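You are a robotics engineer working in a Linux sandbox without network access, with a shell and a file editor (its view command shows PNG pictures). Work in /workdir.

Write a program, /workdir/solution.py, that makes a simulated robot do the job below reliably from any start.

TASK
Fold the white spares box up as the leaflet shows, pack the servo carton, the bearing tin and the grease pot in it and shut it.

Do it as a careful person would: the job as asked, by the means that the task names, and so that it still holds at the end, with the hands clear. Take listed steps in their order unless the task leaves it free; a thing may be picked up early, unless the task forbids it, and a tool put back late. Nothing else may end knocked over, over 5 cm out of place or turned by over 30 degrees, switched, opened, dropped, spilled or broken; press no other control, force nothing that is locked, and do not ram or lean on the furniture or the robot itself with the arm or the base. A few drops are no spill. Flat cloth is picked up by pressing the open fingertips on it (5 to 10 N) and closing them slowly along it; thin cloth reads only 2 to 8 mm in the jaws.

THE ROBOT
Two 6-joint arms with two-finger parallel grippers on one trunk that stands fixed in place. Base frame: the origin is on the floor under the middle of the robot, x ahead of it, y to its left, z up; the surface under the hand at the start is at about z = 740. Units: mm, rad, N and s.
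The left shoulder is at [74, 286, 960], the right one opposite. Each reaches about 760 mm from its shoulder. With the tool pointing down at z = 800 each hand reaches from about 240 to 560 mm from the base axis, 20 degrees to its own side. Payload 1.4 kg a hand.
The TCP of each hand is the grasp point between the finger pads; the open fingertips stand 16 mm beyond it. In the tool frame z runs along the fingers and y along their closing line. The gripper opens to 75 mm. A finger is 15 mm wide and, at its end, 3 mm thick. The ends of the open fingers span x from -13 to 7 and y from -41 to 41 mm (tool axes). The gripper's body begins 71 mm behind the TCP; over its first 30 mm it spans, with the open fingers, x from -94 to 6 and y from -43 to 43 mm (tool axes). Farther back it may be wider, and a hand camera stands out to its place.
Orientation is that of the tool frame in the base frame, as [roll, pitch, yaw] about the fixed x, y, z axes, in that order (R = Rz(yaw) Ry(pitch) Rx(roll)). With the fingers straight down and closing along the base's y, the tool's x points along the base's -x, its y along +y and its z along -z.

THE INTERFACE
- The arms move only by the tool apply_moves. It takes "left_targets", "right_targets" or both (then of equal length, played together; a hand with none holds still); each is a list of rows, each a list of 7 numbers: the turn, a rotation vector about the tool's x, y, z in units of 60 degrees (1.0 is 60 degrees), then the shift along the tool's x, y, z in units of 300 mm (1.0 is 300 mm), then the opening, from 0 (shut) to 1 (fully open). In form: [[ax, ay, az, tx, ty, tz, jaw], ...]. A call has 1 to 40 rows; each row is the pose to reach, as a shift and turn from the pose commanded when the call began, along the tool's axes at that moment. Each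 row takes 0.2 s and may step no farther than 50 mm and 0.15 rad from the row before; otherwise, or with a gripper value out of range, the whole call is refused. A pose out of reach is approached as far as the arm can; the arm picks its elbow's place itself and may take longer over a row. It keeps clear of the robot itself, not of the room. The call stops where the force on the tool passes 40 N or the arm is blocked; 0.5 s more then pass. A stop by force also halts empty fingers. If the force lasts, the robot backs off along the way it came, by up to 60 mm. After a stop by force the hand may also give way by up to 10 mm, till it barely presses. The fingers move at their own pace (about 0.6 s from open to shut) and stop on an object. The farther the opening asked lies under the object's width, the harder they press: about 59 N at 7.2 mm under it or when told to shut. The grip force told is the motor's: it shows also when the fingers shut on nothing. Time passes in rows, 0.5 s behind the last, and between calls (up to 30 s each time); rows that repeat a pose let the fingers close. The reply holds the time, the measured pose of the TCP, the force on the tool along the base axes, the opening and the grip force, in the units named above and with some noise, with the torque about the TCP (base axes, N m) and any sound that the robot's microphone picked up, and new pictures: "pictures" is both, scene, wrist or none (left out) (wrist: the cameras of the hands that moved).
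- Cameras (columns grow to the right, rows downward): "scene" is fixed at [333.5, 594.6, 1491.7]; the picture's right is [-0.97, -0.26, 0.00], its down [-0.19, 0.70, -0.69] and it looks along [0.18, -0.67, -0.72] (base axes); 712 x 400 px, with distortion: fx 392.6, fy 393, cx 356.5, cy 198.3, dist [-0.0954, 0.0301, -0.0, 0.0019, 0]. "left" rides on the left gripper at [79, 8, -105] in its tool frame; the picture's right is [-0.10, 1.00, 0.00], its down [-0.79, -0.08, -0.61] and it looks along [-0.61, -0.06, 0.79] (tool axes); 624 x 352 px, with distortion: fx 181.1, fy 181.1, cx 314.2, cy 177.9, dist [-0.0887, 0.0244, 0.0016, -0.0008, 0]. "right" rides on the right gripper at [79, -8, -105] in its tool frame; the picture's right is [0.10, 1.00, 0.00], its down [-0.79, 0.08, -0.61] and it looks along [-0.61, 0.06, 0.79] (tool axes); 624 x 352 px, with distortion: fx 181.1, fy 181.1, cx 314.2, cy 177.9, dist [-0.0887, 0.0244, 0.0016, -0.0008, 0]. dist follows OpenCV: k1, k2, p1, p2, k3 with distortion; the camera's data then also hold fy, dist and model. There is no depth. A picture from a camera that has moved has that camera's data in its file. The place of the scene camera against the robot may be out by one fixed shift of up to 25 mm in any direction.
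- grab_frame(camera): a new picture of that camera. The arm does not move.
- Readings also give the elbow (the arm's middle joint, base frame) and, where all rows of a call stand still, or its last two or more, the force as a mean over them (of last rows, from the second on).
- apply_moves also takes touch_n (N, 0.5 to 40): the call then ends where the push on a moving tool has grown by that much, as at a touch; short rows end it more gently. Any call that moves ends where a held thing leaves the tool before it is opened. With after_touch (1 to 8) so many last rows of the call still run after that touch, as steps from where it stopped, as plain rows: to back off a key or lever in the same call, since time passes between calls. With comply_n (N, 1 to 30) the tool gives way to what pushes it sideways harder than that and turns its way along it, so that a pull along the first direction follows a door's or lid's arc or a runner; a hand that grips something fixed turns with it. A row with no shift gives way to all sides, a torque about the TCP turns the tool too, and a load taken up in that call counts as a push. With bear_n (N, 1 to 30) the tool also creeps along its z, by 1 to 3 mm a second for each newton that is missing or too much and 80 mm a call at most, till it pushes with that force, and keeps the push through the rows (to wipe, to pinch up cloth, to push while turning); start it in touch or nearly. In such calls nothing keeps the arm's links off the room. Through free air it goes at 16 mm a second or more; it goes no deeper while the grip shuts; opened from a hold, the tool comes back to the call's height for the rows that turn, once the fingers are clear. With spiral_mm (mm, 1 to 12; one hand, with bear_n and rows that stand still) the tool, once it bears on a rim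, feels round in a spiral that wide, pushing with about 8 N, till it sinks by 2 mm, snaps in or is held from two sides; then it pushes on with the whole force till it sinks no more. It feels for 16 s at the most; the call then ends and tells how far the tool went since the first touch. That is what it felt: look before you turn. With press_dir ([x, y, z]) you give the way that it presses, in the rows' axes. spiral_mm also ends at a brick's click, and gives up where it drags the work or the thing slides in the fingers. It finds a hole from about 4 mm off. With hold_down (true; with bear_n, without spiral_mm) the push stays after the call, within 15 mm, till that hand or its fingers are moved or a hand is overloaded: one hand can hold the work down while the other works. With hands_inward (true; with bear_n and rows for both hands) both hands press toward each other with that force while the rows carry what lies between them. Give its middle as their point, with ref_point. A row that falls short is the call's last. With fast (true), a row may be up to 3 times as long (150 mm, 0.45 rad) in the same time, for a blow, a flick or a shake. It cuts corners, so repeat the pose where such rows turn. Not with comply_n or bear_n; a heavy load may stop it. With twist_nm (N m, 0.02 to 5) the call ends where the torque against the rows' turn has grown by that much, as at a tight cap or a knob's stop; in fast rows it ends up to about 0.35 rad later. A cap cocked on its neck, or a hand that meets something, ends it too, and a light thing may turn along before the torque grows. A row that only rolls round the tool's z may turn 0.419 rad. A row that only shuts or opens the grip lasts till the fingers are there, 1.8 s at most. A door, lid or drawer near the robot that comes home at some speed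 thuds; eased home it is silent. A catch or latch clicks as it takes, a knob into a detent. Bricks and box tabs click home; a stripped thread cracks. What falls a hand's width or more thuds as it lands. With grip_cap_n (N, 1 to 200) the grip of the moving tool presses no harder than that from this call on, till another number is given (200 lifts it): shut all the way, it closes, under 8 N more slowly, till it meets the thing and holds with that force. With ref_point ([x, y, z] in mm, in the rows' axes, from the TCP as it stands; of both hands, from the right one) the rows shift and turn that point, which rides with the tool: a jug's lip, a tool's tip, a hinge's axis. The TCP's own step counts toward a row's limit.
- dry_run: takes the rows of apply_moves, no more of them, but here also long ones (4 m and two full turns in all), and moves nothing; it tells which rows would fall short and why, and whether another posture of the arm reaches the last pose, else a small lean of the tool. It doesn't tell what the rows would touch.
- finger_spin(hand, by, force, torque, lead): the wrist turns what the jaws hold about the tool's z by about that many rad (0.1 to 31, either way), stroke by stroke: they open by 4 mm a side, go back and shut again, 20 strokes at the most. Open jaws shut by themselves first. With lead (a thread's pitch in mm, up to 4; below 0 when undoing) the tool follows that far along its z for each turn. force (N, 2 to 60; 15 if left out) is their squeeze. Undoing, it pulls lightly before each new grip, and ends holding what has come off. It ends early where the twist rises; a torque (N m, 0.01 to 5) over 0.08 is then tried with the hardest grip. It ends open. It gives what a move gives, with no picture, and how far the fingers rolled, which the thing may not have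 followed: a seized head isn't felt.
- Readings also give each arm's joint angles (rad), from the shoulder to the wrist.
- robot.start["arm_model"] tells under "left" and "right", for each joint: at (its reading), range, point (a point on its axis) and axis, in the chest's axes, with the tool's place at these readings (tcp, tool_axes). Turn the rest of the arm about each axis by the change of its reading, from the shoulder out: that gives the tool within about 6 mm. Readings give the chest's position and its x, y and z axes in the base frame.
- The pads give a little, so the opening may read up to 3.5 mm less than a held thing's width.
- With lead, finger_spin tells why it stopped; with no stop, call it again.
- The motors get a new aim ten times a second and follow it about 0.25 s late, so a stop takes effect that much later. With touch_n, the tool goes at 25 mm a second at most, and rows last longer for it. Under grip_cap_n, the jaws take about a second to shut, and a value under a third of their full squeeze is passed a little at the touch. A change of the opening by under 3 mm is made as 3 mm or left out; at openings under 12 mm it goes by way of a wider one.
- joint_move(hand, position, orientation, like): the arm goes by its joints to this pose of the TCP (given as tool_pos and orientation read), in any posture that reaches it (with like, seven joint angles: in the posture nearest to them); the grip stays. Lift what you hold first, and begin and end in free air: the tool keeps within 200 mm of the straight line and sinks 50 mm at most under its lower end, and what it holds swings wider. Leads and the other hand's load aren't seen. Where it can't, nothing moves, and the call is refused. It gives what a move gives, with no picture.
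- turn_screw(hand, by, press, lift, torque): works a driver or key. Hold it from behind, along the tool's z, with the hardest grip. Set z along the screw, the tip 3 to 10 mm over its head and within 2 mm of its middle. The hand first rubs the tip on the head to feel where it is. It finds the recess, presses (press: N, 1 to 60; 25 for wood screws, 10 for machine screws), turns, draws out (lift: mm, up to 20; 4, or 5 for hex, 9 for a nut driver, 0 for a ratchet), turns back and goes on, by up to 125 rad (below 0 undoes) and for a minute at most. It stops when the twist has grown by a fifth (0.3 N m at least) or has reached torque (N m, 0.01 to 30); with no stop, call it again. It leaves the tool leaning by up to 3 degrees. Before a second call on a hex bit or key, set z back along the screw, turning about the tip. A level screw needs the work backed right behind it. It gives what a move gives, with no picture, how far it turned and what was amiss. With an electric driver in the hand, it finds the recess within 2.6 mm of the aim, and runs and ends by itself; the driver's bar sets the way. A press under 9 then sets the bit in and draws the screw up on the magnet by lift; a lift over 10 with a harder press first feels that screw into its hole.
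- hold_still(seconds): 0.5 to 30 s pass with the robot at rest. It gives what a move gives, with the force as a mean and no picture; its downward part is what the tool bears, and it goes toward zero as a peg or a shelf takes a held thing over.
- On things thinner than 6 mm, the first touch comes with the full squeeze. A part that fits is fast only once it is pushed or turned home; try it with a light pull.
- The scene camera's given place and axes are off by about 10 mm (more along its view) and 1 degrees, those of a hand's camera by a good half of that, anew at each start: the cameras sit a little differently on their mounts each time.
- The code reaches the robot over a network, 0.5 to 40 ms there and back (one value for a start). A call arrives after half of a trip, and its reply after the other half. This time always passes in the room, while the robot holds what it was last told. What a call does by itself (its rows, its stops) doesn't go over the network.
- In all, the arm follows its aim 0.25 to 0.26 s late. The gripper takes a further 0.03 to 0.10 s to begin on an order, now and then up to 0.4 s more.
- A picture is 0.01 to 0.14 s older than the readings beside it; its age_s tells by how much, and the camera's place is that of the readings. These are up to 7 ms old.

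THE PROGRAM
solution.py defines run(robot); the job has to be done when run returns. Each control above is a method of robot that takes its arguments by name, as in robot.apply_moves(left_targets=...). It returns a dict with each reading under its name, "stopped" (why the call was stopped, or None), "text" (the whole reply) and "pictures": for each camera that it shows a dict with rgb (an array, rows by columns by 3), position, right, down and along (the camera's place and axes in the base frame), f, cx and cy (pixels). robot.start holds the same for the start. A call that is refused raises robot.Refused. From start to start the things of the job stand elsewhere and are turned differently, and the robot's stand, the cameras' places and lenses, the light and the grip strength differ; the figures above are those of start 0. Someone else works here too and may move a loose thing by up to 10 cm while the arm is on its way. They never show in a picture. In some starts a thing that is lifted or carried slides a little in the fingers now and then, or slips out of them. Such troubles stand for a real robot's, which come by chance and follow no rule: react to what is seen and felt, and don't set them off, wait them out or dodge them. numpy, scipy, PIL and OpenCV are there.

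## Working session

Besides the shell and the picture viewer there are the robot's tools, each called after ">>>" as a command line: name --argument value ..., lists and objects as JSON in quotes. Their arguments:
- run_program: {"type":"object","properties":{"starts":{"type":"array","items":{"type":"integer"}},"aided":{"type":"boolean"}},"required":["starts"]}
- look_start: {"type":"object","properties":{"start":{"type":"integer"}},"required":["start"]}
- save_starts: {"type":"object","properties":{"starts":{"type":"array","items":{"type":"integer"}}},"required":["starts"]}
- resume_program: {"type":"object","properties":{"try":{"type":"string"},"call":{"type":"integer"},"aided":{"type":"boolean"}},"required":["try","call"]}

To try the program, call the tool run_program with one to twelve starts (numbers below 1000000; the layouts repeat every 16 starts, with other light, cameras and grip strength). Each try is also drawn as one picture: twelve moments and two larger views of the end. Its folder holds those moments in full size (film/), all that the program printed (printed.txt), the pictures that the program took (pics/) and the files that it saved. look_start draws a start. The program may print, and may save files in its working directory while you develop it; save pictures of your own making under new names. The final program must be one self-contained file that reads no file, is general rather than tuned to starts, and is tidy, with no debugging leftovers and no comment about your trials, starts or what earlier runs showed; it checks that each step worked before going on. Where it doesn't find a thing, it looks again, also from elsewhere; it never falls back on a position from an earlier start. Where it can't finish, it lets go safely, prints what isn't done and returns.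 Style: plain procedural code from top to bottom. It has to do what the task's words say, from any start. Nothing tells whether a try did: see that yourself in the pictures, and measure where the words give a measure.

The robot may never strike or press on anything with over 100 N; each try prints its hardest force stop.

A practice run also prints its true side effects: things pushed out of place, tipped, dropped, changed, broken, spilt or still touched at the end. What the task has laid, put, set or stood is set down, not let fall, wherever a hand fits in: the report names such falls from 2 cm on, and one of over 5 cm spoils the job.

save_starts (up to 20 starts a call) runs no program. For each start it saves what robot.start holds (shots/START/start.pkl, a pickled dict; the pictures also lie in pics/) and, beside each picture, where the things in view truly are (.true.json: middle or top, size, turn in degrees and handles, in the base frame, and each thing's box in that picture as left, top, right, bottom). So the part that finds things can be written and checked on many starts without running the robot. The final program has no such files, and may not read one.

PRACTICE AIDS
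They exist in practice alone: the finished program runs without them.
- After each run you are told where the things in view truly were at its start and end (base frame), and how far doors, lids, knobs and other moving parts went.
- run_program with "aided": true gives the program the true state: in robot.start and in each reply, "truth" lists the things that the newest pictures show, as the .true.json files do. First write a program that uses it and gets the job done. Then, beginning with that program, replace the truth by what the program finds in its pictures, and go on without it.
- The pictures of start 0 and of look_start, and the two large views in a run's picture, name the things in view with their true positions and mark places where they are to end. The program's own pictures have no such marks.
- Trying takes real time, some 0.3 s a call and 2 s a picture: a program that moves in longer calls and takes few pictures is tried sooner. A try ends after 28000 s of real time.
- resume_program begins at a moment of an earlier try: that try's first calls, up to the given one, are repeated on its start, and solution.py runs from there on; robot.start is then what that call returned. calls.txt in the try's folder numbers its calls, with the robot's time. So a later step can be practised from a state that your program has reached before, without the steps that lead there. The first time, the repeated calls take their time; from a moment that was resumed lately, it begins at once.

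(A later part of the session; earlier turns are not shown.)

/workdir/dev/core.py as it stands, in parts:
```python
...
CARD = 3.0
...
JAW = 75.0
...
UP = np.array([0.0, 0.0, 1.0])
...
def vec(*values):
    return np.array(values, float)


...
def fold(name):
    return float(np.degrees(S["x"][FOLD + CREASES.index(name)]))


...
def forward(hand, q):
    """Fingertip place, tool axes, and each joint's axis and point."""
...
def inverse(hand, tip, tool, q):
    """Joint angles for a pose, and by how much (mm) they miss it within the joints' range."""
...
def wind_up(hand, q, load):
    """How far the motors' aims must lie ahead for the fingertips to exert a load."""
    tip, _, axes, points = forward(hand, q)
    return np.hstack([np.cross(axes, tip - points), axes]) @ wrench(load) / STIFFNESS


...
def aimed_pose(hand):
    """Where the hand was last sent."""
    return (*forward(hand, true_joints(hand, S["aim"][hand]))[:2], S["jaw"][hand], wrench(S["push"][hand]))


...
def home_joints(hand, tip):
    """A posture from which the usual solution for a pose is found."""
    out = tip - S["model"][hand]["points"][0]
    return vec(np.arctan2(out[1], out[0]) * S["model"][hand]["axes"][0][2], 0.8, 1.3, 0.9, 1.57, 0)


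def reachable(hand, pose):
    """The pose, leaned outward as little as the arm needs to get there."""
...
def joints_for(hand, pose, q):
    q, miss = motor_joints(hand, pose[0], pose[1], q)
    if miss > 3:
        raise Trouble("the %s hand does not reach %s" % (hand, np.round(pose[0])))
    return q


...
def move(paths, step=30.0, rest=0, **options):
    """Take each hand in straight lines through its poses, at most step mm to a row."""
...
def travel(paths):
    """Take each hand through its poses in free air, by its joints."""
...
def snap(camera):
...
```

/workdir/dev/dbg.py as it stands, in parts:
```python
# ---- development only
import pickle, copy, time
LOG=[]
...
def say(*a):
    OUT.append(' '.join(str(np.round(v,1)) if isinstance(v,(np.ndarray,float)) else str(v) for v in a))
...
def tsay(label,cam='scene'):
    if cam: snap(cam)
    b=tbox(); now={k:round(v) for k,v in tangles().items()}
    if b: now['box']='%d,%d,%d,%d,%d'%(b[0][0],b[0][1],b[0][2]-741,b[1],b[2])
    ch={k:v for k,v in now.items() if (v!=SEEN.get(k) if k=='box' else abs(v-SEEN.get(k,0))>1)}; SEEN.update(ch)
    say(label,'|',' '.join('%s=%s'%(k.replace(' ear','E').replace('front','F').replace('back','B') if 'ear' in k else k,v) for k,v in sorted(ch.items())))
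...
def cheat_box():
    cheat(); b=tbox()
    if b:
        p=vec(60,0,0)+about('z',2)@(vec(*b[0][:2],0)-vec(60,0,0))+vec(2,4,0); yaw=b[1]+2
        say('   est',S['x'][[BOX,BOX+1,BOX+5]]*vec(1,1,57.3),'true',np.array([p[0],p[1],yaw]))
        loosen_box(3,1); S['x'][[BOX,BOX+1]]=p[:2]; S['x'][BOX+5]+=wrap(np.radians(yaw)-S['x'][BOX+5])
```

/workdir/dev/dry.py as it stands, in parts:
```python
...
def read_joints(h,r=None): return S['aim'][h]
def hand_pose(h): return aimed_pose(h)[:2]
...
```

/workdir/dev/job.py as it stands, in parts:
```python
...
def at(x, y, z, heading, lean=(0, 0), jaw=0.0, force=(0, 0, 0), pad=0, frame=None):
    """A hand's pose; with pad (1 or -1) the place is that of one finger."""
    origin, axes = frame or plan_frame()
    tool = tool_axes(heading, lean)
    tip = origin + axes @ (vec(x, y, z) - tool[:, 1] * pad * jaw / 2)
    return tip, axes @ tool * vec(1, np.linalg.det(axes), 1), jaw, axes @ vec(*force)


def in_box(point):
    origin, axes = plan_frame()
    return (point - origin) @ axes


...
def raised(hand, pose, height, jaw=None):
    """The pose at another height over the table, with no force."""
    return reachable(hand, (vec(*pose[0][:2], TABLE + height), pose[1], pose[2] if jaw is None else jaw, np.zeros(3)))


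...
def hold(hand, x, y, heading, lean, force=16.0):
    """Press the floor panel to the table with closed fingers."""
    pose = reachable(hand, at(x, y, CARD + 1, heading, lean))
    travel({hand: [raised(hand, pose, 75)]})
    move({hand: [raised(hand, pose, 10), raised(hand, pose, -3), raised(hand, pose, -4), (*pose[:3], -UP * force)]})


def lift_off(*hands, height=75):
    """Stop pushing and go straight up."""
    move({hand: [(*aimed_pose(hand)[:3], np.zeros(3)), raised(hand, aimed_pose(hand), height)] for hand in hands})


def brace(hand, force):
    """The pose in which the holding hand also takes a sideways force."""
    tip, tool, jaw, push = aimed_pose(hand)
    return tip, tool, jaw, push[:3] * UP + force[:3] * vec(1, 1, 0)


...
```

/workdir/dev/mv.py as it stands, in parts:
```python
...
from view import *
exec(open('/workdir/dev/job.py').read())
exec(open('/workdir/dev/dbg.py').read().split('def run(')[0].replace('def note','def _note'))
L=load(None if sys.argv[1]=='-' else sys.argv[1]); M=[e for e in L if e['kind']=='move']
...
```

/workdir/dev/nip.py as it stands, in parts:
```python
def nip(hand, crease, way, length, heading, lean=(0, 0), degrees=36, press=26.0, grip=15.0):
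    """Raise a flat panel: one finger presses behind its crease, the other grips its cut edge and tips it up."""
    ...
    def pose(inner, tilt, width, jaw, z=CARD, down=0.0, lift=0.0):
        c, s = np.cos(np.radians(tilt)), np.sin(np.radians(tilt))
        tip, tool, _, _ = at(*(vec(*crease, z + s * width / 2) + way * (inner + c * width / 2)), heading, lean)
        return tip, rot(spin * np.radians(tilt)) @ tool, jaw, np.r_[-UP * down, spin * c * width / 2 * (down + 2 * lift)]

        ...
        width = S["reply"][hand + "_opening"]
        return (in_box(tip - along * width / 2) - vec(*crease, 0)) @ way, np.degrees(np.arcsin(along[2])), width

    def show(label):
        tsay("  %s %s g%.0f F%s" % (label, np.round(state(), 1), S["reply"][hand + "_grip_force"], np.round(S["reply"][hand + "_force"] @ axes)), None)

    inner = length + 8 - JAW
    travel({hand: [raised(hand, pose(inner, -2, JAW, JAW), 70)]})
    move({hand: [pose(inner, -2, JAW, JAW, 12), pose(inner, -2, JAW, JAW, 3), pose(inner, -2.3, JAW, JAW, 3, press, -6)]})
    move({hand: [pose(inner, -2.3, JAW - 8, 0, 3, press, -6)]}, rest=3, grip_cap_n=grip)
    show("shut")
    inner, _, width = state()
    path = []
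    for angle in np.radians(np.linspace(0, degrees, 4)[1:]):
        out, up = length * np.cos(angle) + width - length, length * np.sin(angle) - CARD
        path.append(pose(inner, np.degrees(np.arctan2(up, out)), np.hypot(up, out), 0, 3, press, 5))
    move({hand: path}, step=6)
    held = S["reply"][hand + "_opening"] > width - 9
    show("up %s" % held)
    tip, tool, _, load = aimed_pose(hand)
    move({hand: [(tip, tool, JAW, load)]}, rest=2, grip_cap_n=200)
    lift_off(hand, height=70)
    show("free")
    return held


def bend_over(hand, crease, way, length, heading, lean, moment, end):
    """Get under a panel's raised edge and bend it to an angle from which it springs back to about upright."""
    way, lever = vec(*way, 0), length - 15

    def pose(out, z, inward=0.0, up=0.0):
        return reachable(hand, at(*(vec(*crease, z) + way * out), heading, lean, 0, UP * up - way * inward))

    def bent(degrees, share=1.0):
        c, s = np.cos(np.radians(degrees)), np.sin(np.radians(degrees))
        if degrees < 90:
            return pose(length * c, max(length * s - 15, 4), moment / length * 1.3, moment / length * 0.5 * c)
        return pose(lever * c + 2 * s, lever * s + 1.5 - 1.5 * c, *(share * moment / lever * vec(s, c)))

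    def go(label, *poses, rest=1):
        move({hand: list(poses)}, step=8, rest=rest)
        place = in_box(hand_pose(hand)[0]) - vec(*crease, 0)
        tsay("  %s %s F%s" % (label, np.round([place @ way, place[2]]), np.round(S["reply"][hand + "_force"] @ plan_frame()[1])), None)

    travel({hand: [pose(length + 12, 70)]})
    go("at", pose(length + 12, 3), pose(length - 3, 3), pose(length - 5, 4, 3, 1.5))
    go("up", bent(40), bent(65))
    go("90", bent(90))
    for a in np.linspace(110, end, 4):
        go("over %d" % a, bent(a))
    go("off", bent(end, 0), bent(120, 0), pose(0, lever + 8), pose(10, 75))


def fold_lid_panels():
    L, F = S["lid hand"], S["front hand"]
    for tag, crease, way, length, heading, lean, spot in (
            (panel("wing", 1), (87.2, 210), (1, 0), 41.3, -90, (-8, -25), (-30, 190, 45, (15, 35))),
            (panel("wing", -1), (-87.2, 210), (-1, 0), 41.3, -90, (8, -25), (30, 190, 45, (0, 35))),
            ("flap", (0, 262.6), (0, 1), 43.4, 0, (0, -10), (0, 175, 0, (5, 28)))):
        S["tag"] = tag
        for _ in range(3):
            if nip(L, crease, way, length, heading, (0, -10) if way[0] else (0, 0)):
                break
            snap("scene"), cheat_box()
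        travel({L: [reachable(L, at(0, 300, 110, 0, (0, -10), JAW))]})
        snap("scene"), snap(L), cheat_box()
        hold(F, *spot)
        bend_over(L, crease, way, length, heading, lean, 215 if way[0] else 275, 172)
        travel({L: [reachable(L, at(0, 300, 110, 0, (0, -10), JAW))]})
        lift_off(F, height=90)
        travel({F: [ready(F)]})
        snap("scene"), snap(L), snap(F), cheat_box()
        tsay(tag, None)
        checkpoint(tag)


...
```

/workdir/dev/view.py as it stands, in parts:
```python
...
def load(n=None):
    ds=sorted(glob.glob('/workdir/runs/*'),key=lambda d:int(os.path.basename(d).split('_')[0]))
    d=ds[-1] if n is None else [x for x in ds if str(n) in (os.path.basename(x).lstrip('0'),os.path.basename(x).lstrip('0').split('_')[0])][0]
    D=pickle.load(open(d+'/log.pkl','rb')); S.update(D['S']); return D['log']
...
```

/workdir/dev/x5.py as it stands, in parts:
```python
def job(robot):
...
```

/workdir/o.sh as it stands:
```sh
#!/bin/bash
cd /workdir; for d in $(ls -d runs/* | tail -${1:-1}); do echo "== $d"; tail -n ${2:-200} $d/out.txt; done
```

```bash
cd /workdir && python3 - <<'E'
s=open('/workdir/dev/nip.py').read()
s=s.replace('''pose(inner, -2.3, JAW, JAW, 3, press, -6)]})
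    move({hand: [pose(inner, -2.3, JAW - 8, 0, 3, press, -6)]}, rest=3, grip_cap_n=grip)
''','''pose(inner, -2.3, JAW, JAW, 3, 16, -6)]})
    move({hand: [pose(inner, -2.3, JAW - 8, 0, 3, 16, -6)]}, rest=4, grip_cap_n=6)
    show("touch")
    move({hand: [pose(inner, -2.3, JAW - 8, 0, 3, press, -6)]})
    move({hand: [pose(inner, -2.3, JAW - 8, 0, 3, press, -6)]}, rest=1, grip_cap_n=grip)
''')
s=s.replace('''        for _ in range(3):
            if nip(L, crease, way, length, heading, (0, -10) if way[0] else (0, 0)):
                break
            snap("scene"), cheat_box()
''','''        for press, grip in ((25, 15), (21, 13), (18, 11), (18, 11)):
            try:
                if nip(L, crease, way, length, heading, (0, -10) if way[0] else (0, 0), 36, press, grip):
                    break
            except Trouble as e:
                say("TROUBLE", str(e)[:60])
                move({L: [(*aimed_pose(L)[:2], JAW, np.zeros(3))]}, rest=3, grip_cap_n=200)
                lift_off(L)
            snap("scene"), cheat_box()
''')
s=s.replace("(-30, 190, 45, (15, 35))","(-30, 190, 90, (15, 35))")
open('/workdir/dev/nip.py','w').write(s)
E
sed -i 's/^import pickle, copy, time/import pickle, copy, time\nnp.set_printoptions(suppress=True)/' dev/dbg.py
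python3 dev/dry.py 'setf(side=90,front=90,top=83,inner=96,front_ear=90,back_ear=90);fold_lid_panels()' 384 -110 -1 1;./mk.sh dev/core.py dev/job.py dev/lid.py dev/nip.py dev/x5.py dev/dbg.py && ./rs.py 33 flat lid_panels
```

```text
wing+        51s joint=20(l4) far=-585(lj5)
wing-        48s beam=27(C:lbody) far=-485(rfback)
flap         39s far=-467(lj5)
try 033_start0 call 268
```

>>> resume_program --try "033_start0" --call 268 --aided true

```text
start 0: the program ran to its end; ended at 476 s after 19 calls; force stops 0; side effects: spares box lid is still touched; picture: runs/036_start0/film.png
truly, at the start (base frame, mm): white spares box middle [419.0, -33.0, 741.0], turned 28.0 degrees; servo carton middle [520.0, -328.0, 750.0], turned 93.0 degrees; white spares box inside top [418.0, -31.0, 743.0], turned 28.0 degrees; bearing tin middle [435.0, -281.0, 749.0], turned -64.0 degrees; grease pot middle [580.0, -243.0, 750.0], turned -107.0 degrees; white spares box left back ear middle [269.0, -1.0, 741.0], turned to 0.0 degrees (shut 90.0, open 0.0); white spares box left lid wing middle [231.0, 90.0, 741.0], turned to 0.0 degrees (shut 90.0, open 0.0); white spares box back wall middle [372.0, 55.0, 741.0], turned to -0.0 degrees (shut 90.0, open 0.0); white spares box lid middle [326.0, 138.0, 741.0], turned to -0.0 degrees (shut 90.0, open 0.0); white spares box left front ear middle [364.0, -177.0, 741.0], turned to -0.0 degrees (shut 90.0, open 0.0); white spares box left side middle [316.0, -89.0, 741.0], turned to 0.0 degrees (shut 90.0, open 0.0); white spares box lid flap middle [284.0, 217.0, 741.0], turned to 0.0 degrees (shut 90.0, open 0.0); white spares box right lid wing middle [418.0, 191.0, 741.0], turned to 0.0 degrees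 (shut 90.0, open 0.0); white spares box right back ear middle [475.0, 110.0, 741.0], turned to 0.0 degrees (shut 90.0, open 0.0); white spares box wall top middle [480.0, -146.0, 741.0], turned to -0.0 degrees (shut 90.0, open 0.0); white spares box inner wall middle [494.0, -171.0, 741.0], turned to -0.0 degrees (shut 90.0, open 0.0)
truly, at the end (base frame, mm): white spares box middle [380.0, -123.0, 747.0], turned -3.0 degrees; servo carton middle [520.0, -328.0, 750.0], turned 93.0 degrees; white spares box inside top [380.0, -121.0, 748.0], turned -3.0 degrees; bearing tin middle [435.0, -281.0, 749.0], turned -64.0 degrees; grease pot middle [580.0, -243.0, 750.0], turned -107.0 degrees; white spares box lid middle [389.0, 71.0, 742.0], turned to 0.0 degrees (shut 90.0, open 0.0); white spares box left lid wing middle [283.0, 79.0, 742.0], turned to 0.2 degrees (shut 90.0, open 0.0); white spares box back wall middle [385.0, -23.0, 742.0], turned to 4.2 degrees (shut 90.0, open 0.0); white spares box lid flap middle [393.0, 161.0, 742.0], turned to 1.3 degrees (shut 90.0, open 0.0); white spares box left back ear middle [320.0, -48.0, 768.0], turned to 92.0 degrees (shut 90.0, open 0.0); white spares box right lid wing middle [495.0, 69.0, 746.0], turned to 12.8 degrees (shut 90.0, open 0.0); white spares box right back ear middle [447.0, -55.0, 768.0], turned to 93.2 degrees (shut 90.0, open 0.0); white spares box left side middle [288.0, -117.0, 773.0], turned to 88.9 degrees (shut 90.0, open 0.0); white spares box right side middle [472.0, -125.0, 773.0], turned to 88.9 degrees (shut 90.0, open 0.0); white spares box inner wall middle [377.0, -188.0, 779.0], turned to 96.7 degrees (shut 90.0, open 0.0); white spares box left front ear middle [314.0, -189.0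, 778.0], turned to 89.6 degrees (shut 90.0, open 0.0)
truly, parts that move: white spares box left back ear turns from 90 (shut) to 0 (open) degrees: 0 at the start, 0 to 92.1 on the way, 92 at the end; white spares box left lid wing turns from 90 (shut) to 0 (open) degrees: 0 at the start, 0 to 0.2 on the way, 0.2 at the end; white spares box back wall turns from 90 (shut) to 0 (open) degrees: -0 at the start, -0 to 4.2 on the way, 4.2 at the end; white spares box lid turns from 90 (shut) to 0 (open) degrees: -0 at the start, -0 to 0.6 on the way, 0 at the end; white spares box left front ear turns from 90 (shut) to 0 (open) degrees: -0 at the start, -0 to 89.6 on the way, 89.6 at the end; white spares box left side turns from 90 (shut) to 0 (open) degrees: 0 at the start, 0 to 89 on the way, 88.9 at the end; white spares box lid flap turns from 90 (shut) to 0 (open) degrees: 0 at the start, 0 to 1.3 on the way, 1.3 at the end; white spares box right lid wing turns from 90 (shut) to 0 (open) degrees: 0 at the start, 0 to 35.7 on the way, 12.8 at the end
```

```bash
cd /workdir && ./o.sh
```

```text
== runs/036_start0
   est [ 382.6 -101.3   -0.1] true [ 384.2 -109.8   -1. ]
  touch [-24.3  -2.1  64.8] g8 F[ 4. -2. 15.] | back=3 BE+=93 box=379,-125,5,-3,3 front=90 FE-=90 inner=97 side+=89 side-=89 top=82
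  shut [-25.4  -2.1  64.8] g16 F[ 2. -0. 24.] | 
  up True [-23.5  21.4  58.8] g9 F[ 1. -2. 20.] | wing+=36
  free [-32.7  21.1  74.5] g0 F[ 0.  1. -2.] | box=379,-125,0,-3,0 wing+=13
   est [ 384.2 -109.8   -1. ] true [ 385.2 -109.8   -1. ]
!! stopped stopped in row 10 (right hand): the arm was blocked (hand on something
EXC Trouble('a move ended early: stopped in row 10 (right hand): the arm was blocked (hand on something outside); the commanded pose is now the measured one') [('run', 1366), ('lid_panels', 1280), ('fold_lid_panels', 1266), ('hold', 760), ('move', 352), ('play', 315)]
at exc | BE-=92 box=380,-123,6,-3,4
CK end 287
```

```bash
cd /workdir && python3 - <<'E'
s=open('/workdir/dev/job.py').read()
s=s.replace('''    pose = reachable(hand, at(x, y, CARD + 1, heading, lean))
    travel({hand: [raised(hand, pose, 75)]})
''','''    pose = reachable(hand, at(x, y, CARD + 1, heading, lean))
    q = joints_for(hand, pose, home_joints(hand, pose[0]))
    force *= min(1.0, 80 / np.linalg.norm(forward(hand, q + wind_up(hand, q, -UP * force))[0] - forward(hand, q)[0]))
    say("hold", force)
    travel({hand: [raised(hand, pose, 75)]})
''')
open('/workdir/dev/job.py','w').write(s)
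s=open('/workdir/dev/nip.py').read()
s=s.replace("(-30, 190, 90, (15, 35))","(-18, 185, 90, (15, 30))").replace("(30, 190, 45, (0, 35))","(22, 185, 45, (0, 33))")
open('/workdir/dev/nip.py','w').write(s)
E
python3 dev/dry.py 'say=print;setf(side=90,front=90,top=83,inner=96,front_ear=90,back_ear=90);fold_lid_panels()' 384 -110 -1 1;./mk.sh dev/core.py dev/job.py dev/lid.py dev/nip.py dev/x5.py dev/dbg.py && ./rs.py 33 flat lid_panels
```

```text
hold 11.201274625235397
hold 13.66336865600775
hold 13.503775046793391
wing+        51s arms=34(C:body/j5) joint=20(l4) far=-585(lj5)
wing-        48s beam=27(C:lbody) far=-480(rfback)
flap         39s far=-467(lj5)
try 033_start0 call 268
```

>>> resume_program --try "033_start0" --call 268 --aided true

```text
start 0: the program ran to its end; ended at 636 s after 115 calls; force stops 0; side effects: none; picture: runs/037_start0/film.png
truly, at the start (base frame, mm): white spares box middle [419.0, -33.0, 741.0], turned 28.0 degrees; servo carton middle [520.0, -328.0, 750.0], turned 93.0 degrees; white spares box inside top [418.0, -31.0, 743.0], turned 28.0 degrees; bearing tin middle [435.0, -281.0, 749.0], turned -64.0 degrees; grease pot middle [580.0, -243.0, 750.0], turned -107.0 degrees; white spares box left back ear middle [269.0, -1.0, 741.0], turned to 0.0 degrees (shut 90.0, open 0.0); white spares box left lid wing middle [231.0, 90.0, 741.0], turned to 0.0 degrees (shut 90.0, open 0.0); white spares box back wall middle [372.0, 55.0, 741.0], turned to -0.0 degrees (shut 90.0, open 0.0); white spares box lid middle [326.0, 138.0, 741.0], turned to -0.0 degrees (shut 90.0, open 0.0); white spares box left front ear middle [364.0, -177.0, 741.0], turned to -0.0 degrees (shut 90.0, open 0.0); white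 spares box left side middle [316.0, -89.0, 741.0], turned to 0.0 degrees (shut 90.0, open 0.0); white spares box lid flap middle [284.0, 217.0, 741.0], turned to 0.0 degrees (shut 90.0, open 0.0); white spares box right lid wing middle [418.0, 191.0, 741.0], turned to 0.0 degrees (shut 90.0, open 0.0); white spares box right back ear middle [475.0, 110.0, 741.0], turned to 0.0 degrees (shut 90.0, open 0.0); white spares box wall top middle [480.0, -146.0, 741.0], turned to -0.0 degrees (shut 90.0, open 0.0); white spares box inner wall middle [494.0, -171.0, 741.0], turned to -0.0 degrees (shut 90.0, open 0.0)
truly, at the end (base frame, mm): white spares box middle [382.0, -131.0, 741.0], turned -6.0 degrees; servo carton middle [520.0, -328.0, 750.0], turned 93.0 degrees; white spares box inside top [383.0, -129.0, 743.0], turned -6.0 degrees; bearing tin middle [435.0, -281.0, 749.0], turned -64.0 degrees; grease pot middle [580.0, -243.0, 750.0], turned -107.0 degrees; white spares box lid flap middle [411.0, 136.0, 786.0], turned to 63.9 degrees (shut 90.0, open 0.0); white spares box wall top middle [375.0, -202.0, 793.0], turned to 82.4 degrees (shut 90.0, open 0.0); white spares box front wall middle [374.0, -205.0, 767.0], turned to 89.5 degrees (shut 90.0, open 0.0); white spares box inner wall middle [375.0, -198.0, 768.0], turned to 96.8 degrees (shut 90.0, open 0.0); white spares box right front ear middle [437.0, -208.0, 768.0], turned to 89.6 degrees (shut 90.0, open 0.0); white spares box left front ear middle [312.0, -195.0, 768.0], turned to 89.6 degrees (shut 90.0, open 0.0); white spares box lid middle [403.0, 61.0, 757.0], turned to 0.9 degrees (shut 90.0, open 0.0); white spares box right lid wing middle [495.0, 52.0, 776.0], turned to 75.1 degrees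 (shut 90.0, open 0.0); white spares box left lid wing middle [299.0, 75.0, 763.0], turned to 17.8 degrees (shut 90.0, open 0.0); white spares box right side middle [474.0, -141.0, 767.0], turned to 88.8 degrees (shut 90.0, open 0.0); white spares box left side middle [291.0, -121.0, 767.0], turned to 88.8 degrees (shut 90.0, open 0.0)
truly, parts that move: white spares box left back ear turns from 90 (shut) to 0 (open) degrees: 0 at the start, 0 to 92.1 on the way, 90.8 at the end; white spares box left lid wing turns from 90 (shut) to 0 (open) degrees: 0 at the start, 0 to 41.8 on the way, 17.8 at the end; white spares box back wall turns from 90 (shut) to 0 (open) degrees: -0 at the start, -0 to 6.8 on the way, 6.8 at the end; white spares box lid turns from 90 (shut) to 0 (open) degrees: -0 at the start, -0.1 to 0.9 on the way, 0.9 at the end; white spares box left front ear turns from 90 (shut) to 0 (open) degrees: -0 at the start, -0 to 89.6 on the way, 89.6 at the end; white spares box left side turns from 90 (shut) to 0 (open) degrees: 0 at the start, 0 to 89 on the way, 88.8 at the end; white spares box lid flap turns from 90 (shut) to 0 (open) degrees: 0 at the start, 0 to 93 on the way, 63.9 at the end; white spares box right lid wing turns from 90 (shut) to 0 (open) degrees: 0 at the start, 0 to 149.7 on the way, 75.1 at the end
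```

```bash
cd /workdir && ./o.sh
```

```text
== runs/037_start0
   est [ 382.6 -101.3   -0.1] true [ 384.2 -109.8   -1. ]
  touch [-24.6  -2.2  64.4] g8 F[ 3. -1. 15.] | back=3 BE+=93 box=379,-125,5,-3,3 front=90 FE-=90 inner=97 side+=89 side-=89 top=82
  shut [-25.3  -2.   64. ] g16 F[ 1. -2. 25.] | 
  up True [-23.9  21.5  58.1] g9 F[ 2. -2. 20.] | wing+=36
  free [-32.7  21.2  74.9] g0 F[-0.  0. -1.] | box=379,-125,0,-3,0 wing+=13
   est [ 384.2 -109.8   -1. ] true [ 385.2 -109.8   -1. ]
hold 12.1
  at [39.  7.] F[7. 0. 0.] | BE-=92 box=379,-123,6,-3,5 wing+=18
  up [23. 30.] F[7. 2. 4.] | wing+=57
  90 [-33.  26.] F[ 5. -0.  2.] | wing+=150
  over 110 [-76.  13.] F[ 2. -1. -1.] | wing+=75
  over 130 [-79.   8.] F[3. 0. 2.] | 
  over 151 [-79.   7.] F[0. 0. 6.] | 
  over 172 [-79.   6.] F[ 1. -0. 12.] | 
  off [10. 78.] F[-3.  1. -1.] | 
   est [ 385.2 -109.8   -1. ] true [ 385.1 -108.8   -1. ]
wing+ | box=379,-124,0,-3,0 FE+=90
CK wing+ 299
  touch [-26.3  -3.1  70.3] g10 F[-7. -3. 20.] | back=5 box=379,-123,7,-3,5
  shut [-23.5  -2.4  70.3] g9 F[-5. -1. 25.] | 
  up True [-24.2  18.5  65.5] g11 F[-1. -2. 26.] | wing-=35
  free [-29.1  18.9  74.5] g0 F[-1.  0. -1.] | box=379,-123,0,-3,0 wing-=12
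   est [ 385.1 -108.8   -1. ] true [ 385.1 -107.8   -1. ]
hold 14.7
  at [46.  2.] F[-7.  1.  1.] | box=379,-123,8,-3,5
  up [34. 18.] F[-10.   2.   1.] | box=381,-123,8,-4,6 wing-=34
  90 [23. 22.] F[-14.   2.   5.] | box=384,-124,8,-5,6 wing-=42
  over 110 [23. 18.] F[-12.   1.   4.] | box=385,-123,8,-6,6 wing-=35
  over 130 [25.  6.] F[-11.   0.   3.] | wing-=17
  over 151 [24.  4.] F[-12.   1.  11.] | box=384,-122,8,-7,6 wing-=14
  over 172 [23.  3.] F[-9.  3. 23.] | 
  off [11. 75.] F[-1. -0. -1.] | wing-=18
   est [ 385.1 -107.8   -1. ] true [ 390.1 -106.6   -4. ]
wing- | box=384,-122,0,-6,0
CK wing- 327
  touch [-18.   -2.   61.9] g10 F[ 2. -0. 14.] | box=384,-121,8,-6,6 flap=2
  shut [-18.4  -1.9  61.9] g10 F[ 1.  2. 24.] | 
  up False [-8.3 25.5 50. ] g9 F[ 2. -2. 23.] | box=384,-122,8,-6,6 flap=37
  free [-20.9  24.3  74.9] g0 F[ 2. -1. -2.] | box=384,-123,0,-6,0 flap=15
   est [ 390.1 -106.6   -4. ] true [ 390.1 -107.6   -4. ]
  touch [-21.2  -2.   66.1] g5 F[ 1.  1. 17.] | box=384,-121,8,-6,6
  shut [-18.1  -1.6  60.2] g13 F[ 0.  1. 22.] | box=384,-122,8,-6,6
  up False [-12.9  25.1  49. ] g2 F[-0.  0. 19.] | box=383,-124,8,-6,6 flap=51
  free [-22.5  24.5  74.9] g0 F[ 1. -0. -1.] | box=383,-126,0,-6,0 flap=23
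   est [ 390.1 -107.6   -4. ] true [ 389.2 -110.7   -4. ]
  touch [-20.1  -2.2  62.3] g10 F[ 0. -0. 16.] | box=384,-124,8,-6,6
  shut [-20.6  -2.1  61.9] g8 F[-1.  1. 19.] | 
  up False [-12.5  24.7  47.2] g4 F[-2. -0. 17.] | box=383,-126,8,-6,6 flap=58
  free [-24.5  24.2  74.9] g0 F[-1.  0. -0.] | box=383,-129,0,-6,0 flap=27
   est [ 389.2 -110.7   -4. ] true [ 389.3 -113.6   -4. ]
  touch [-22.4  -1.9  69.6] g4 F[-1.  0. 16.] | box=383,-127,8,-6,6
  shut [-20.9  -2.1  61.2] g8 F[-0.  1. 19.] | box=383,-126,8,-6,6
  up False [-13.3  24.4  46.5] g4 F[ 0. -1. 16.] | box=383,-128,8,-6,6 flap=67
  free [-23.8  24.6  74.9] g0 F[-2.  0.  0.] | box=382,-131,0,-6,0 flap=31
   est [ 389.3 -113.6   -4. ] true [ 388.4 -115.7   -4. ]
   est [ 388.4 -115.7   -4. ] true [ 388.4 -115.7   -4. ]
hold 14.4
  at [39.  3.] F[-1.  3.  1.] | box=383,-130,8,-6,6
  up [ 3. 25.] F[-0.  5. -3.] | box=382,-130,9,-6,6 flap=93
  90 [-39.  38.] F[-0. -0. -2.] | flap=69
  over 110 [-49.  33.] F[-1.  1.  1.] | flap=64
  over 130 [-47.  19.] F[-3.  1.  1.] | 
  over 151 [-38.   4.] F[0. 1. 3.] | 
  over 172 [-38.   3.] F[-0. -1.  8.] | 
  off [10. 74.] F[-1.  1. -2.] | 
   est [ 388.4 -115.7   -4. ] true [ 388.4 -115.7   -4. ]
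flap | box=382,-131,0,-6,0
CK flap 383
CK end 383
```

```bash
cd /workdir
python3 - <<'E'
s=open('/workdir/dev/nip.py').read()
i=s.index('def bend_over'); j=s.index('def fold_lid_panels')
s=s[:i]+'''def bend_over(hand, other, name, crease, way, length, heading, lean, moment, end):
    """Get under a panel's raised edge and bend it to an angle from which it springs back to about upright."""
    way, lever, angle = vec(*way, 0), length - 15, fold(name)
    first = length * np.sin(np.radians(angle)) - 3

    def pose(out, z, inward=0.0, up=0.0):
        return reachable(hand, at(*(vec(*crease, z) + way * out), heading, lean, 0, UP * up - way * inward))

    def finger():
        place = in_box(hand_pose(hand)[0]) - vec(*crease, 0)
        return place @ way, place[2]

    def bent(degrees, effort):
        c, s = np.cos(np.radians(degrees)), np.sin(np.radians(degrees))
        reach, along = np.interp(degrees, (75, 95), (length, lever)), np.interp(degrees, (45, 90, 150), (3.5, 1.5, 0.5))
        force = effort / reach * vec(s, c) + along * vec(c, -s) * (effort > 0)
        if degrees < 90:
            return pose(off + length * c, max(length * s - np.interp(degrees, (45, 85), (first, 15)), 3), *force)
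        return pose(off + lever * c, lever * s + 1.5 - 1.5 * c, *force)

    def go(goal):
        move({hand: [goal], other: [brace(other, -0.5 * goal[3])]}, step=8, rest=1)

    edge = length * np.cos(np.radians(angle))
    travel({hand: [pose(edge + 14, 70)]})
    move({hand: [pose(edge + 14, 3), pose(edge, 3, 2.5)]}, step=10, rest=1)
    off = np.clip(finger()[0] - edge, -3, 7)
    tsay("  touch %s off %.1f" % (np.round(finger()), off), None)
    effort, aim = 0.45 * moment, angle
    for _ in range(20):
        aim = min(max(angle + 20, aim), end)
        go(bent(aim, effort))
        out, z = finger()
        angle = np.degrees(max(np.arccos(np.clip((out - off) / length, -1, 1)) * (out > off), np.arctan2(z - 1.5, out - off) % (2 * np.pi)))
        tsay("  aim %.0f m%.0f got %.0f %s" % (aim, effort, angle, np.round([out - off, z])), None)
        if angle > end - 6 or np.hypot(out - off, z) > length + 4:
            break
        effort = np.clip(effort + 2.0 * (aim - angle - 3), 0.3 * moment, 1.8 * moment)
    go(bent(end, 0))
    move({hand: [bent(130, 0), pose(off, lever + 6), pose(off + 12, length + 12), pose(off + 12, 75)]}, step=10)
    tsay("  off", None)


'''+s[j:]
s=s.replace("bend_over(L, crease","bend_over(L, F, tag, crease").replace("else 275, 172)","else 275, 170)")
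s=s.replace('''                if nip(L, crease, way, length, heading, (0, -10) if way[0] else (0, 0), 36, press, grip):
                    break
''','''                nip(L, crease, way, length, heading, (0, -10) if way[0] else (0, 0), 44, press, grip)
''').replace('''            snap("scene"), cheat_box()
        travel({L: [reachable(L, at(0, 300, 110, 0, (0, -10), JAW))]})
        snap("scene"), snap(L), cheat_box()
''','''            travel({L: [reachable(L, at(0, 300, 110, 0, (0, -10), JAW))]})
            snap("scene"), snap(L), cheat_box()
            if fold(tag) > 15:
                break
''').replace("((25, 15), (21, 13), (18, 11), (18, 11))","((25, 15),) * 3")
s=s.replace('''    show("touch")\n''','').replace('''    show("free")\n''','')
open('/workdir/dev/nip.py','w').write(s)
s=open('/workdir/dev/dbg.py').read()
s=s.replace("        say('   est',","        if 0: say('   est',")
open('/workdir/dev/dbg.py','w').write(s)
E
python3 dev/dry.py 'setf(side=90,front=90,top=83,inner=96,front_ear=90,back_ear=90,wing=17,flap=17);fold_lid_panels()' 384 -110 -1 1 | sed 's/[lr]:\(wing\|flap\)[^ ]* \?//g';./mk.sh dev/core.py dev/job.py dev/lid.py dev/nip.py dev/x5.py dev/dbg.py && ./rs.py 33 flat lid_panels
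```

```text
wing+        51s joint=20(l4) far=-585(lj5) 
wing-        49s beam=27(C:lbody) far=-480(rfback) 
flap         39s joint=23(l4) far=-467(lj5) 
try 033_start0 call 268
```

>>> resume_program --try "033_start0" --call 268 --aided true

```text
start 0: the program ran to its end; ended at 612 s after 113 calls; force stops 0; side effects: none; picture: runs/038_start0/film.png
truly, at the start (base frame, mm): white spares box middle [419.0, -33.0, 741.0], turned 28.0 degrees; servo carton middle [520.0, -328.0, 750.0], turned 93.0 degrees; white spares box inside top [418.0, -31.0, 743.0], turned 28.0 degrees; bearing tin middle [435.0, -281.0, 749.0], turned -64.0 degrees; grease pot middle [580.0, -243.0, 750.0], turned -107.0 degrees; white spares box left back ear middle [269.0, -1.0, 741.0], turned to 0.0 degrees (shut 90.0, open 0.0); white spares box left lid wing middle [231.0, 90.0, 741.0], turned to 0.0 degrees (shut 90.0, open 0.0); white spares box back wall middle [372.0, 55.0, 741.0], turned to -0.0 degrees (shut 90.0, open 0.0); white spares box lid middle [326.0, 138.0, 741.0], turned to -0.0 degrees (shut 90.0, open 0.0); white spares box left front ear middle [364.0, -177.0, 741.0], turned to -0.0 degrees (shut 90.0, open 0.0); white spares box left side middle [316.0, -89.0, 741.0], turned to 0.0 degrees (shut 90.0, open 0.0); white spares box lid flap middle [284.0, 217.0, 741.0], turned to 0.0 degrees (shut 90.0, open 0.0); white spares box right lid wing middle [418.0, 191.0, 741.0], turned to 0.0 degrees (shut 90.0, open 0.0); white spares box right back ear middle [475.0, 110.0, 741.0], turned to 0.0 degrees (shut 90.0, open 0.0); white spares box wall top middle [480.0, -146.0, 741.0], turned to -0.0 degrees (shut 90.0, open 0.0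); white spares box inner wall middle [494.0, -171.0, 741.0], turned to -0.0 degrees (shut 90.0, open 0.0)
truly, at the end (base frame, mm): white spares box middle [378.0, -124.0, 741.0], turned -4.0 degrees; servo carton middle [520.0, -328.0, 750.0], turned 93.0 degrees; white spares box inside top [378.0, -122.0, 743.0], turned -4.0 degrees; bearing tin middle [435.0, -281.0, 749.0], turned -64.0 degrees; grease pot middle [580.0, -243.0, 750.0], turned -107.0 degrees; white spares box lid flap middle [395.0, 133.0, 787.0], turned to 93.5 degrees (shut 90.0, open 0.0); white spares box wall top middle [374.0, -194.0, 793.0], turned to 82.4 degrees (shut 90.0, open 0.0); white spares box front wall middle [374.0, -198.0, 767.0], turned to 89.5 degrees (shut 90.0, open 0.0); white spares box inner wall middle [374.0, -191.0, 768.0], turned to 96.8 degrees (shut 90.0, open 0.0); white spares box right front ear middle [436.0, -198.0, 768.0], turned to 89.6 degrees (shut 90.0, open 0.0); white spares box left front ear middle [311.0, -190.0, 768.0], turned to 89.6 degrees (shut 90.0, open 0.0); white spares box lid middle [391.0, 69.0, 757.0], turned to 0.9 degrees (shut 90.0, open 0.0); white spares box right lid wing middle [476.0, 64.0, 776.0], turned to 94.2 degrees (shut 90.0, open 0.0); white spares box left lid wing middle [286.0, 78.0, 765.0], turned to 24.9 degrees (shut 90.0, open 0.0); white spares box right side middle [470.0, -129.0, 767.0], turned to 88.8 degrees (shut 90.0, open 0.0); white spares box left side middle [286.0, -118.0, 767.0], turned to 88.8 degrees (shut 90.0, open 0.0)
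truly, parts that move: white spares box left back ear turns from 90 (shut) to 0 (open) degrees: 0 at the start, 0 to 92.1 on the way, 91.6 at the end; white spares box left lid wing turns from 90 (shut) to 0 (open) degrees: 0 at the start, 0 to 48.5 on the way, 24.9 at the end; white spares box back wall turns from 90 (shut) to 0 (open) degrees: -0 at the start, -0 to 6.7 on the way, 6.7 at the end; white spares box lid turns from 90 (shut) to 0 (open) degrees: -0 at the start, -0 to 0.9 on the way, 0.9 at the end; white spares box left front ear turns from 90 (shut) to 0 (open) degrees: -0 at the start, -0 to 89.6 on the way, 89.6 at the end; white spares box left side turns from 90 (shut) to 0 (open) degrees: 0 at the start, 0 to 89 on the way, 88.8 at the end; white spares box lid flap turns from 90 (shut) to 0 (open) degrees: 0 at the start, 0 to 172 on the way, 93.5 at the end; white spares box right lid wing turns from 90 (shut) to 0 (open) degrees: 0 at the start, 0 to 172 on the way, 94.2 at the end
```

```bash
cd /workdir && ./o.sh
```

```text
== runs/038_start0
  shut [-21.8  -1.6  61.2] g17 F[ 1. -1. 24.] | back=3 BE+=93 box=378,-125,5,-3,3 front=90 FE-=90 inner=97 side+=89 side-=89 top=82
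  up True [-19.6  27.8  52.8] g6 F[ 3. -2. 22.] | box=378,-125,5,-2,3 wing+=42
!! stopped stopped in row 3 (left hand): the arm was blocked (hand on something o
TROUBLE a move ended early: stopped in row 3 (left hand): the arm wa
hold 12.1
  touch [41.  3.] off 1.6 | back=5 BE-=92 box=379,-123,7,-3,5 wing+=16
  aim 36 m97 got 32 [35. 15.] | wing+=33
  aim 52 m100 got 38 [32. 19.] | wing+=38
  aim 58 m121 got 42 [30. 21.] | wing+=43
  aim 62 m147 got 49 [27. 24.] | wing+=48
  aim 69 m168 got 56 [23. 27.] | wing+=56
  aim 76 m188 got 62 [19. 30.] | wing+=62
  aim 82 m209 got 95 [-3. 34.] | wing+=95
  aim 115 m177 got 152 [-30.  17.] | wing+=160
  aim 170 m97 got 165 [-33.  10.] | wing+=172
  off | wing+=94
wing+ | box=379,-124,0,-3,0 FE+=90
CK wing+ 306
  shut [-23.5  -2.2  70. ] g18 F[-4. -2. 25.] | box=378,-123,7,-3,5
  up True [-24.1  22.8  63.3] g10 F[-0. -1. 28.] | wing-=41
hold 14.8
  touch [45.  4.] off 4.7 | box=378,-123,8,-3,6 wing-=15
  aim 35 m97 got 29 [36. 14.] | wing-=28
  aim 49 m103 got 36 [33. 19.] | wing-=36
  aim 56 m123 got 40 [32. 21.] | wing-=39
  aim 60 m150 got 41 [31. 22.] | wing-=41
  aim 61 m182 got 41 [31. 22.] | 
  aim 61 m216 got 42 [31. 22.] | 
  aim 62 m248 got 42 [31. 22.] | wing-=43
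  aim 62 m282 got 42 [31. 23.] | 
  aim 62 m316 got 43 [30. 23.] | 
  aim 63 m349 got 43 [30. 23.] | 
  aim 63 m383 got 43 [30. 23.] | wing-=45
  aim 63 m387 got 45 [29. 24.] | wing-=47
  aim 65 m387 got 46 [29. 24.] | 
  aim 66 m387 got 46 [29. 24.] | box=379,-123,8,-3,6
  aim 66 m387 got 46 [29. 24.] | 
  aim 66 m387 got 46 [28. 24.] | 
  aim 66 m387 got 47 [28. 24.] | 
  aim 67 m387 got 47 [28. 24.] | 
  aim 67 m387 got 47 [28. 24.] | 
  aim 67 m387 got 47 [28. 24.] | 
  off | box=378,-122,8,-4,6 wing-=25
wing- | box=378,-123,0,-4,0
CK wing- 349
  shut [-19.8  -1.6  63.3] g17 F[ 1.  0. 25.] | box=378,-122,8,-4,6 flap=2
  up False [-10.1  30.5  50. ] g8 F[-1. -0. 24.] | box=378,-123,8,-4,6 flap=45
hold 14.5
  touch [43.  4.] off 2.1 | flap=20
  aim 40 m124 got 35 [36. 16.] | flap=36
  aim 55 m127 got 45 [31. 21.] | flap=46
  aim 65 m142 got 52 [27. 25.] | flap=53
  aim 72 m162 got 62 [20. 30.] | flap=64
  aim 82 m175 got 87 [ 2. 33.] | flap=90
  aim 107 m159 got 112 [-11.  29.] | flap=115
  aim 132 m144 got 134 [-20.  22.] | flap=137
  aim 154 m133 got 155 [-26.  14.] | flap=158
  aim 170 m125 got 169 [-28.   7.] | flap=172
  off | flap=94
flap | box=378,-124,0,-4,0
CK flap 381
CK end 381
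```

```bash
cd /workdir && python3 - <<'E'
import sys; sys.path.insert(0,'dev')
from view import *
L=load(38)
for e in L:
    if e['kind']=='move' and e['tag']=='wing-':
        r=e['reply']; h='left'; q=read_joints(h,r); qs,_=inverse(h,*e['sent'][h],q)
        print(r['clock'],np.array(r['left_force']),np.array(r['right_force']),np.array(r['left_tool_pos']),'lead',np.round((qs-q)*1000),'aim',np.round((e['aim'][h]-q)*1000), np.round(q,2))
E
```

```text
508.1 [ 0.5 -0.1  0.1] [ 0.4 -0.1 -0.9] [282.4  88.5 824.4] lead [  5. -14.   8.  -7.   7.  -5.] aim [ 0. -2. -2. -0.  1.  4.] [ 0.8  0.3  2.2  0.5  1.4 -0.7]
510.3 [-2.1 -0.8 19. ] [-0.4 -0.9 -0.1] [279.9  91.3 755.9] lead [ -3.  70.  42.  30. -23.   6.] aim [ -8.   1.  -7.  -4. -15.   3.] [ 0.8  0.5  2.3  0.2  1.4 -0.7]
511.9 [-5.1 -1.  17.1] [ 0.5  0.5 -1.2] [282.6  91.7 755.7] lead [-18.  73.  27.  32. -33.  -3.] aim [-13.  -3.  -2. -15. -22.   1.] [ 0.8  0.5  2.2  0.3  1.4 -0.7]
513.2 [-4.7 -1.8 24.5] [ 0.  -0.5 -0.5] [279.4  93.8 753.5] lead [-20. 101.  56.  57. -56.   3.] aim [-15. -13.   3. -30. -23.  -2.] [ 0.8  0.5  2.2  0.3  1.4 -0.7]
514.2 [-4.4 -2.1 24.8] [-0.5  0.  -0.2] [279.3  93.9 753.3] lead [-20. 101.  55.  58. -56.   3.] aim [-15. -13.   2. -29. -23.  -2.] [ 0.8  0.5  2.2  0.3  1.4 -0.7]
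516.2 [-0.2 -0.6 28.3] [ 1.1 -0.5 -1. ] [297.4  91.8 768. ] lead [ -16.  120.   38. -118.   11.  -25.] aim [-11.  -1.  -3.  -1. -34.   8.] [ 0.6  0.7  1.8  0.9  1.2 -0.9]
517.5 [-0.8 -1.4 27.7] [ 0.5 -0.4 -1.1] [293.8  92.3 770.1] lead [ -14.  114.   48. -146.   26.  -24.] aim [ -9.  -7.   8. -29. -20.   8.] [ 0.6  0.7  1.8  0.9  1.2 -0.9]
520.3 [-1.   0.1 -0.5] [0.3 0.2 0.1] [298.6  89.4 823.7] lead [ -2. -13.  -9.   5.  -6.  -2.] aim [ 3. -1.  1. -2.  0.  7.] [ 0.6  0.6  1.7  1.   1.1 -0.9]
523.7 [ 2.  -0.4 -1.4] [ 0.2  0.3 -0.1] [397.2 172.4 866.5] lead [ -7. -18.  -7.  -6.   7.   9.] aim [-2. -6.  3.  1.  1.  0.] [0.2 0.5 1.7 0.9 1.4 0.3]
526.4 [ 0.6  0.2 -1.2] [-0.2  0.5 -0.5] [399.3 172.2 867.3] lead [ -6. -15.  -8.   2.   7.   6.] aim [-1. -3.  2.  9.  1. -3.] [0.2 0.5 1.7 0.9 1.4 0.3]
529.0 [ 0.9 -0.2 -0.7] [ 1.5  0.5 14.4] [399.4 172.2 867.4] lead [ -6. -15.  -7.   2.   7.   6.] aim [-1. -3.  3.  9.  1. -3.] [0.2 0.5 1.7 0.9 1.4 0.3]
532.4 [-0.1 -0.6  0.7] [ 0.5  0.1 13.6] [237.8  93.6 827.6] lead [  4. -11.  12. -11.  -6.  -8.] aim [-1.  1.  2. -4. -0.  1.] [ 0.8 -0.1  2.6  0.2  1.3 -0.7]
535.0 [-8.2  2.3  8.8] [ 1.1  0.6 13.7] [248.   96.7 761.4] lead [-10.  21. -25. -64.  34. -24.] aim [  2.  14.  -3. -22.   5.  -3.] [ 0.8  0.2  2.6 -0.2  1.3 -0.7]
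536.2 [-4.3 -0.6 -1. ] [ 2.6 -1.3 14.4] [252.8  96.4 771.6] lead [-12. -21. -34. -70.  52. -25.] aim [ 5. -1. -6.  4. -0.  3.] [ 0.8  0.2  2.6 -0.1  1.3 -0.7]
537.3 [-5.4 -0.8 -1.9] [ 2.5 -0.5 15.4] [255.9  96.5 776.5] lead [-17. -21. -36. -65.  53. -33.] aim [ -1.  -4. -10.   1.   1.  -6.] [ 0.7  0.2  2.6 -0.1  1.3 -0.7]
538.3 [-6.2  0.5 -0.9] [ 2.4 -0.1 14.9] [257.8  96.5 778.3] lead [-19. -13. -33. -81.  58. -38.] aim [ -2.  -4.  -7. -13.   6. -10.] [ 0.7  0.2  2.6 -0.   1.3 -0.7]
539.3 [-7.5  0.   0.6] [ 2.6 -1.3 15.3] [258.8  96.6 779.3] lead [ -22.   -5.  -35. -100.   64.  -42.] aim [ -4.  -1.  -5. -20.   7. -12.] [ 0.7  0.2  2.6 -0.   1.3 -0.7]
540.2 [-8.8  1.2  1.7] [ 2.8 -0.3 14.7] [259.3  96.8 779.4] lead [ -22.   -4.  -38. -117.   74.  -44.] aim [ -3.  -2.  -5. -22.   9. -11.] [ 0.7  0.2  2.6 -0.   1.3 -0.7]
541.2 [-7.9  0.1  3. ] [ 3.3 -0.2 14.4] [260.3  96.6 780.2] lead [ -22.   -6.  -38. -141.   83.  -47.] aim [ -1.  -1.  -0. -28.  10. -11.] [ 0.7  0.2  2.6 -0.   1.3 -0.7]
542.2 [-10.3   1.4   3.2] [ 4.2 -0.3 14.9] [260.7  96.7 780.3] lead [ -24.   -5.  -43. -157.   92.  -50.] aim [ -1.  -1.  -1. -28.  10. -10.] [ 0.7  0.2  2.6 -0.   1.3 -0.7]
543.1 [-11.6   1.9   4.2] [ 3.6 -0.6 13.9] [261.1  96.6 780.9] lead [ -27.   -6.  -45. -180.   98.  -53.] aim [ -1.   0.   2. -32.   8. -10.] [ 0.7  0.2  2.6 -0.   1.3 -0.7]
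544.1 [-12.2   2.5   4.4] [ 3.8 -1.3 12.7] [262.   96.7 781.1] lead [ -26.  -10.  -46. -201.  108.  -54.] aim [  1.  -1.   5. -35.   9.  -7.] [ 0.7  0.2  2.5 -0.   1.3 -0.7]
545.0 [-14.    3.8   6. ] [ 4.3 -1.7 14. ] [262.5  96.7 781.3] lead [ -27.  -11.  -51. -217.  118.  -58.] aim [  3.   0.   4. -33.  10.  -8.] [ 0.7  0.2  2.5 -0.   1.3 -0.7]
546.0 [-13.8   2.7   7.5] [ 5.1 -0.2 13.8] [263.2  96.8 782.3] lead [ -29.   -9.  -56. -237.  125.  -60.] aim [  3.   4.   4. -36.   9.  -6.] [ 0.7  0.2  2.5 -0.   1.3 -0.7]
547.0 [-14.5   3.    8.8] [ 4.9 -0.8 14.6] [264.2  96.6 782.6] lead [ -29.  -10.  -55. -238.  124.  -63.] aim [  3.   4.   5. -35.   6.  -9.] [ 0.7  0.2  2.5 -0.   1.3 -0.7]
548.0 [-13.7   3.4   8.3] [ 5.7 -0.2 14.7] [264.5  96.6 782.9] lead [ -31.   -7.  -56. -238.  124.  -65.] aim [  1.   6.   3. -36.   5. -10.] [ 0.7  0.2  2.5 -0.   1.3 -0.7]
548.9 [-15.1   3.3   8.6] [ 5.1 -0.4 13.8] [264.7  96.7 782.9] lead [ -32.   -6.  -57. -237.  124.  -65.] aim [  0.   6.   2. -35.   5. -10.] [ 0.7  0.2  2.5 -0.   1.3 -0.7]
549.9 [-15.5   3.5   8.2] [ 5.5 -0.4 13.8] [264.8  96.5 783.1] lead [ -33.   -6.  -57. -237.  123.  -66.] aim [ -0.   7.   2. -36.   5. -11.] [ 0.7  0.2  2.5 -0.   1.3 -0.7]
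550.9 [-14.1   4.1   8.5] [ 4.6 -1.  14.3] [264.9  96.5 783.2] lead [ -33.   -5.  -57. -237.  123.  -66.] aim [ -1.   7.   2. -36.   5. -11.] [ 0.7  0.2  2.5 -0.   1.3 -0.7]
551.8 [-14.2   3.7   9.2] [ 5.5 -0.7 14.9] [265.   96.5 783.3] lead [ -33.   -5.  -57. -236.  123.  -68.] aim [ -1.   8.   2. -36.   4. -14.] [ 0.7  0.2  2.5 -0.   1.3 -0.7]
552.8 [-14.7   3.4   8.5] [ 4.7  0.2 14.4] [265.1  96.4 783.3] lead [ -33.   -4.  -57. -235.  123.  -68.] aim [ -1.   8.   1. -34.   5. -14.] [ 0.7  0.2  2.5 -0.   1.3 -0.7]
553.7 [-15.6   3.5   9.5] [ 4.3 -0.2 14. ] [265.2  96.5 783.3] lead [ -33.   -4.  -58. -235.  123.  -68.] aim [ -1.   8.   1. -34.   5. -14.] [ 0.7  0.2  2.5 -0.   1.3 -0.7]
554.7 [-15.1   3.5  10.4] [ 6.  -0.3 15. ] [265.3  96.4 783.3] lead [ -33.   -4.  -58. -234.  123.  -68.] aim [ -1.   8.   1. -34.   5. -14.] [ 0.7  0.2  2.5 -0.   1.3 -0.7]
556.7 [-9.5  1.2  6.1] [ 0.  -1.3 13. ] [254.2  99.5 757.9] lead [ -30.   17.  -36. -169.  117.  -57.] aim [ -25.    5.  -26. -163.  123.  -48.] [ 0.6  0.4  2.4  0.1  1.1 -0.8]
559.4 [ 0.   0.6 -1.5] [ 0.  -1.5 14.9] [275.7  92.  832.6] lead [  5. -14.  -6.   0.  11.   9.] aim [ 0. -2.  4. -7.  5.  0.] [ 0.7  0.   2.5  0.2  1.3 -0.8]
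562.9 [-2.4  0.3 -0.6] [ 0.9 -1.8 14.5] [395.3 172.4 866.7] lead [ -7.  10. -14.  11.   6.   3.] aim [-2. -2. -4.  4.  0. -6.] [0.2 0.5 1.7 0.9 1.4 0.3]
565.1 [-1.8 -0.8  0.1] [ 3.   1.2 -0.1] [395.7 172.6 866.8] lead [ -6.  10. -12.  10.   8.   5.] aim [-1. -2. -2.  3.  2. -4.] [0.2 0.5 1.7 0.9 1.4 0.3]
567.6 [-2.2  0.3 -0.1] [ 3.7 -0.1 -0.9] [395.7 172.5 866.7] lead [ -6.   9. -12.  11.   8.   4.] aim [-1. -3. -2.  4.  2. -5.] [0.2 0.5 1.7 0.9 1.4 0.3]
```

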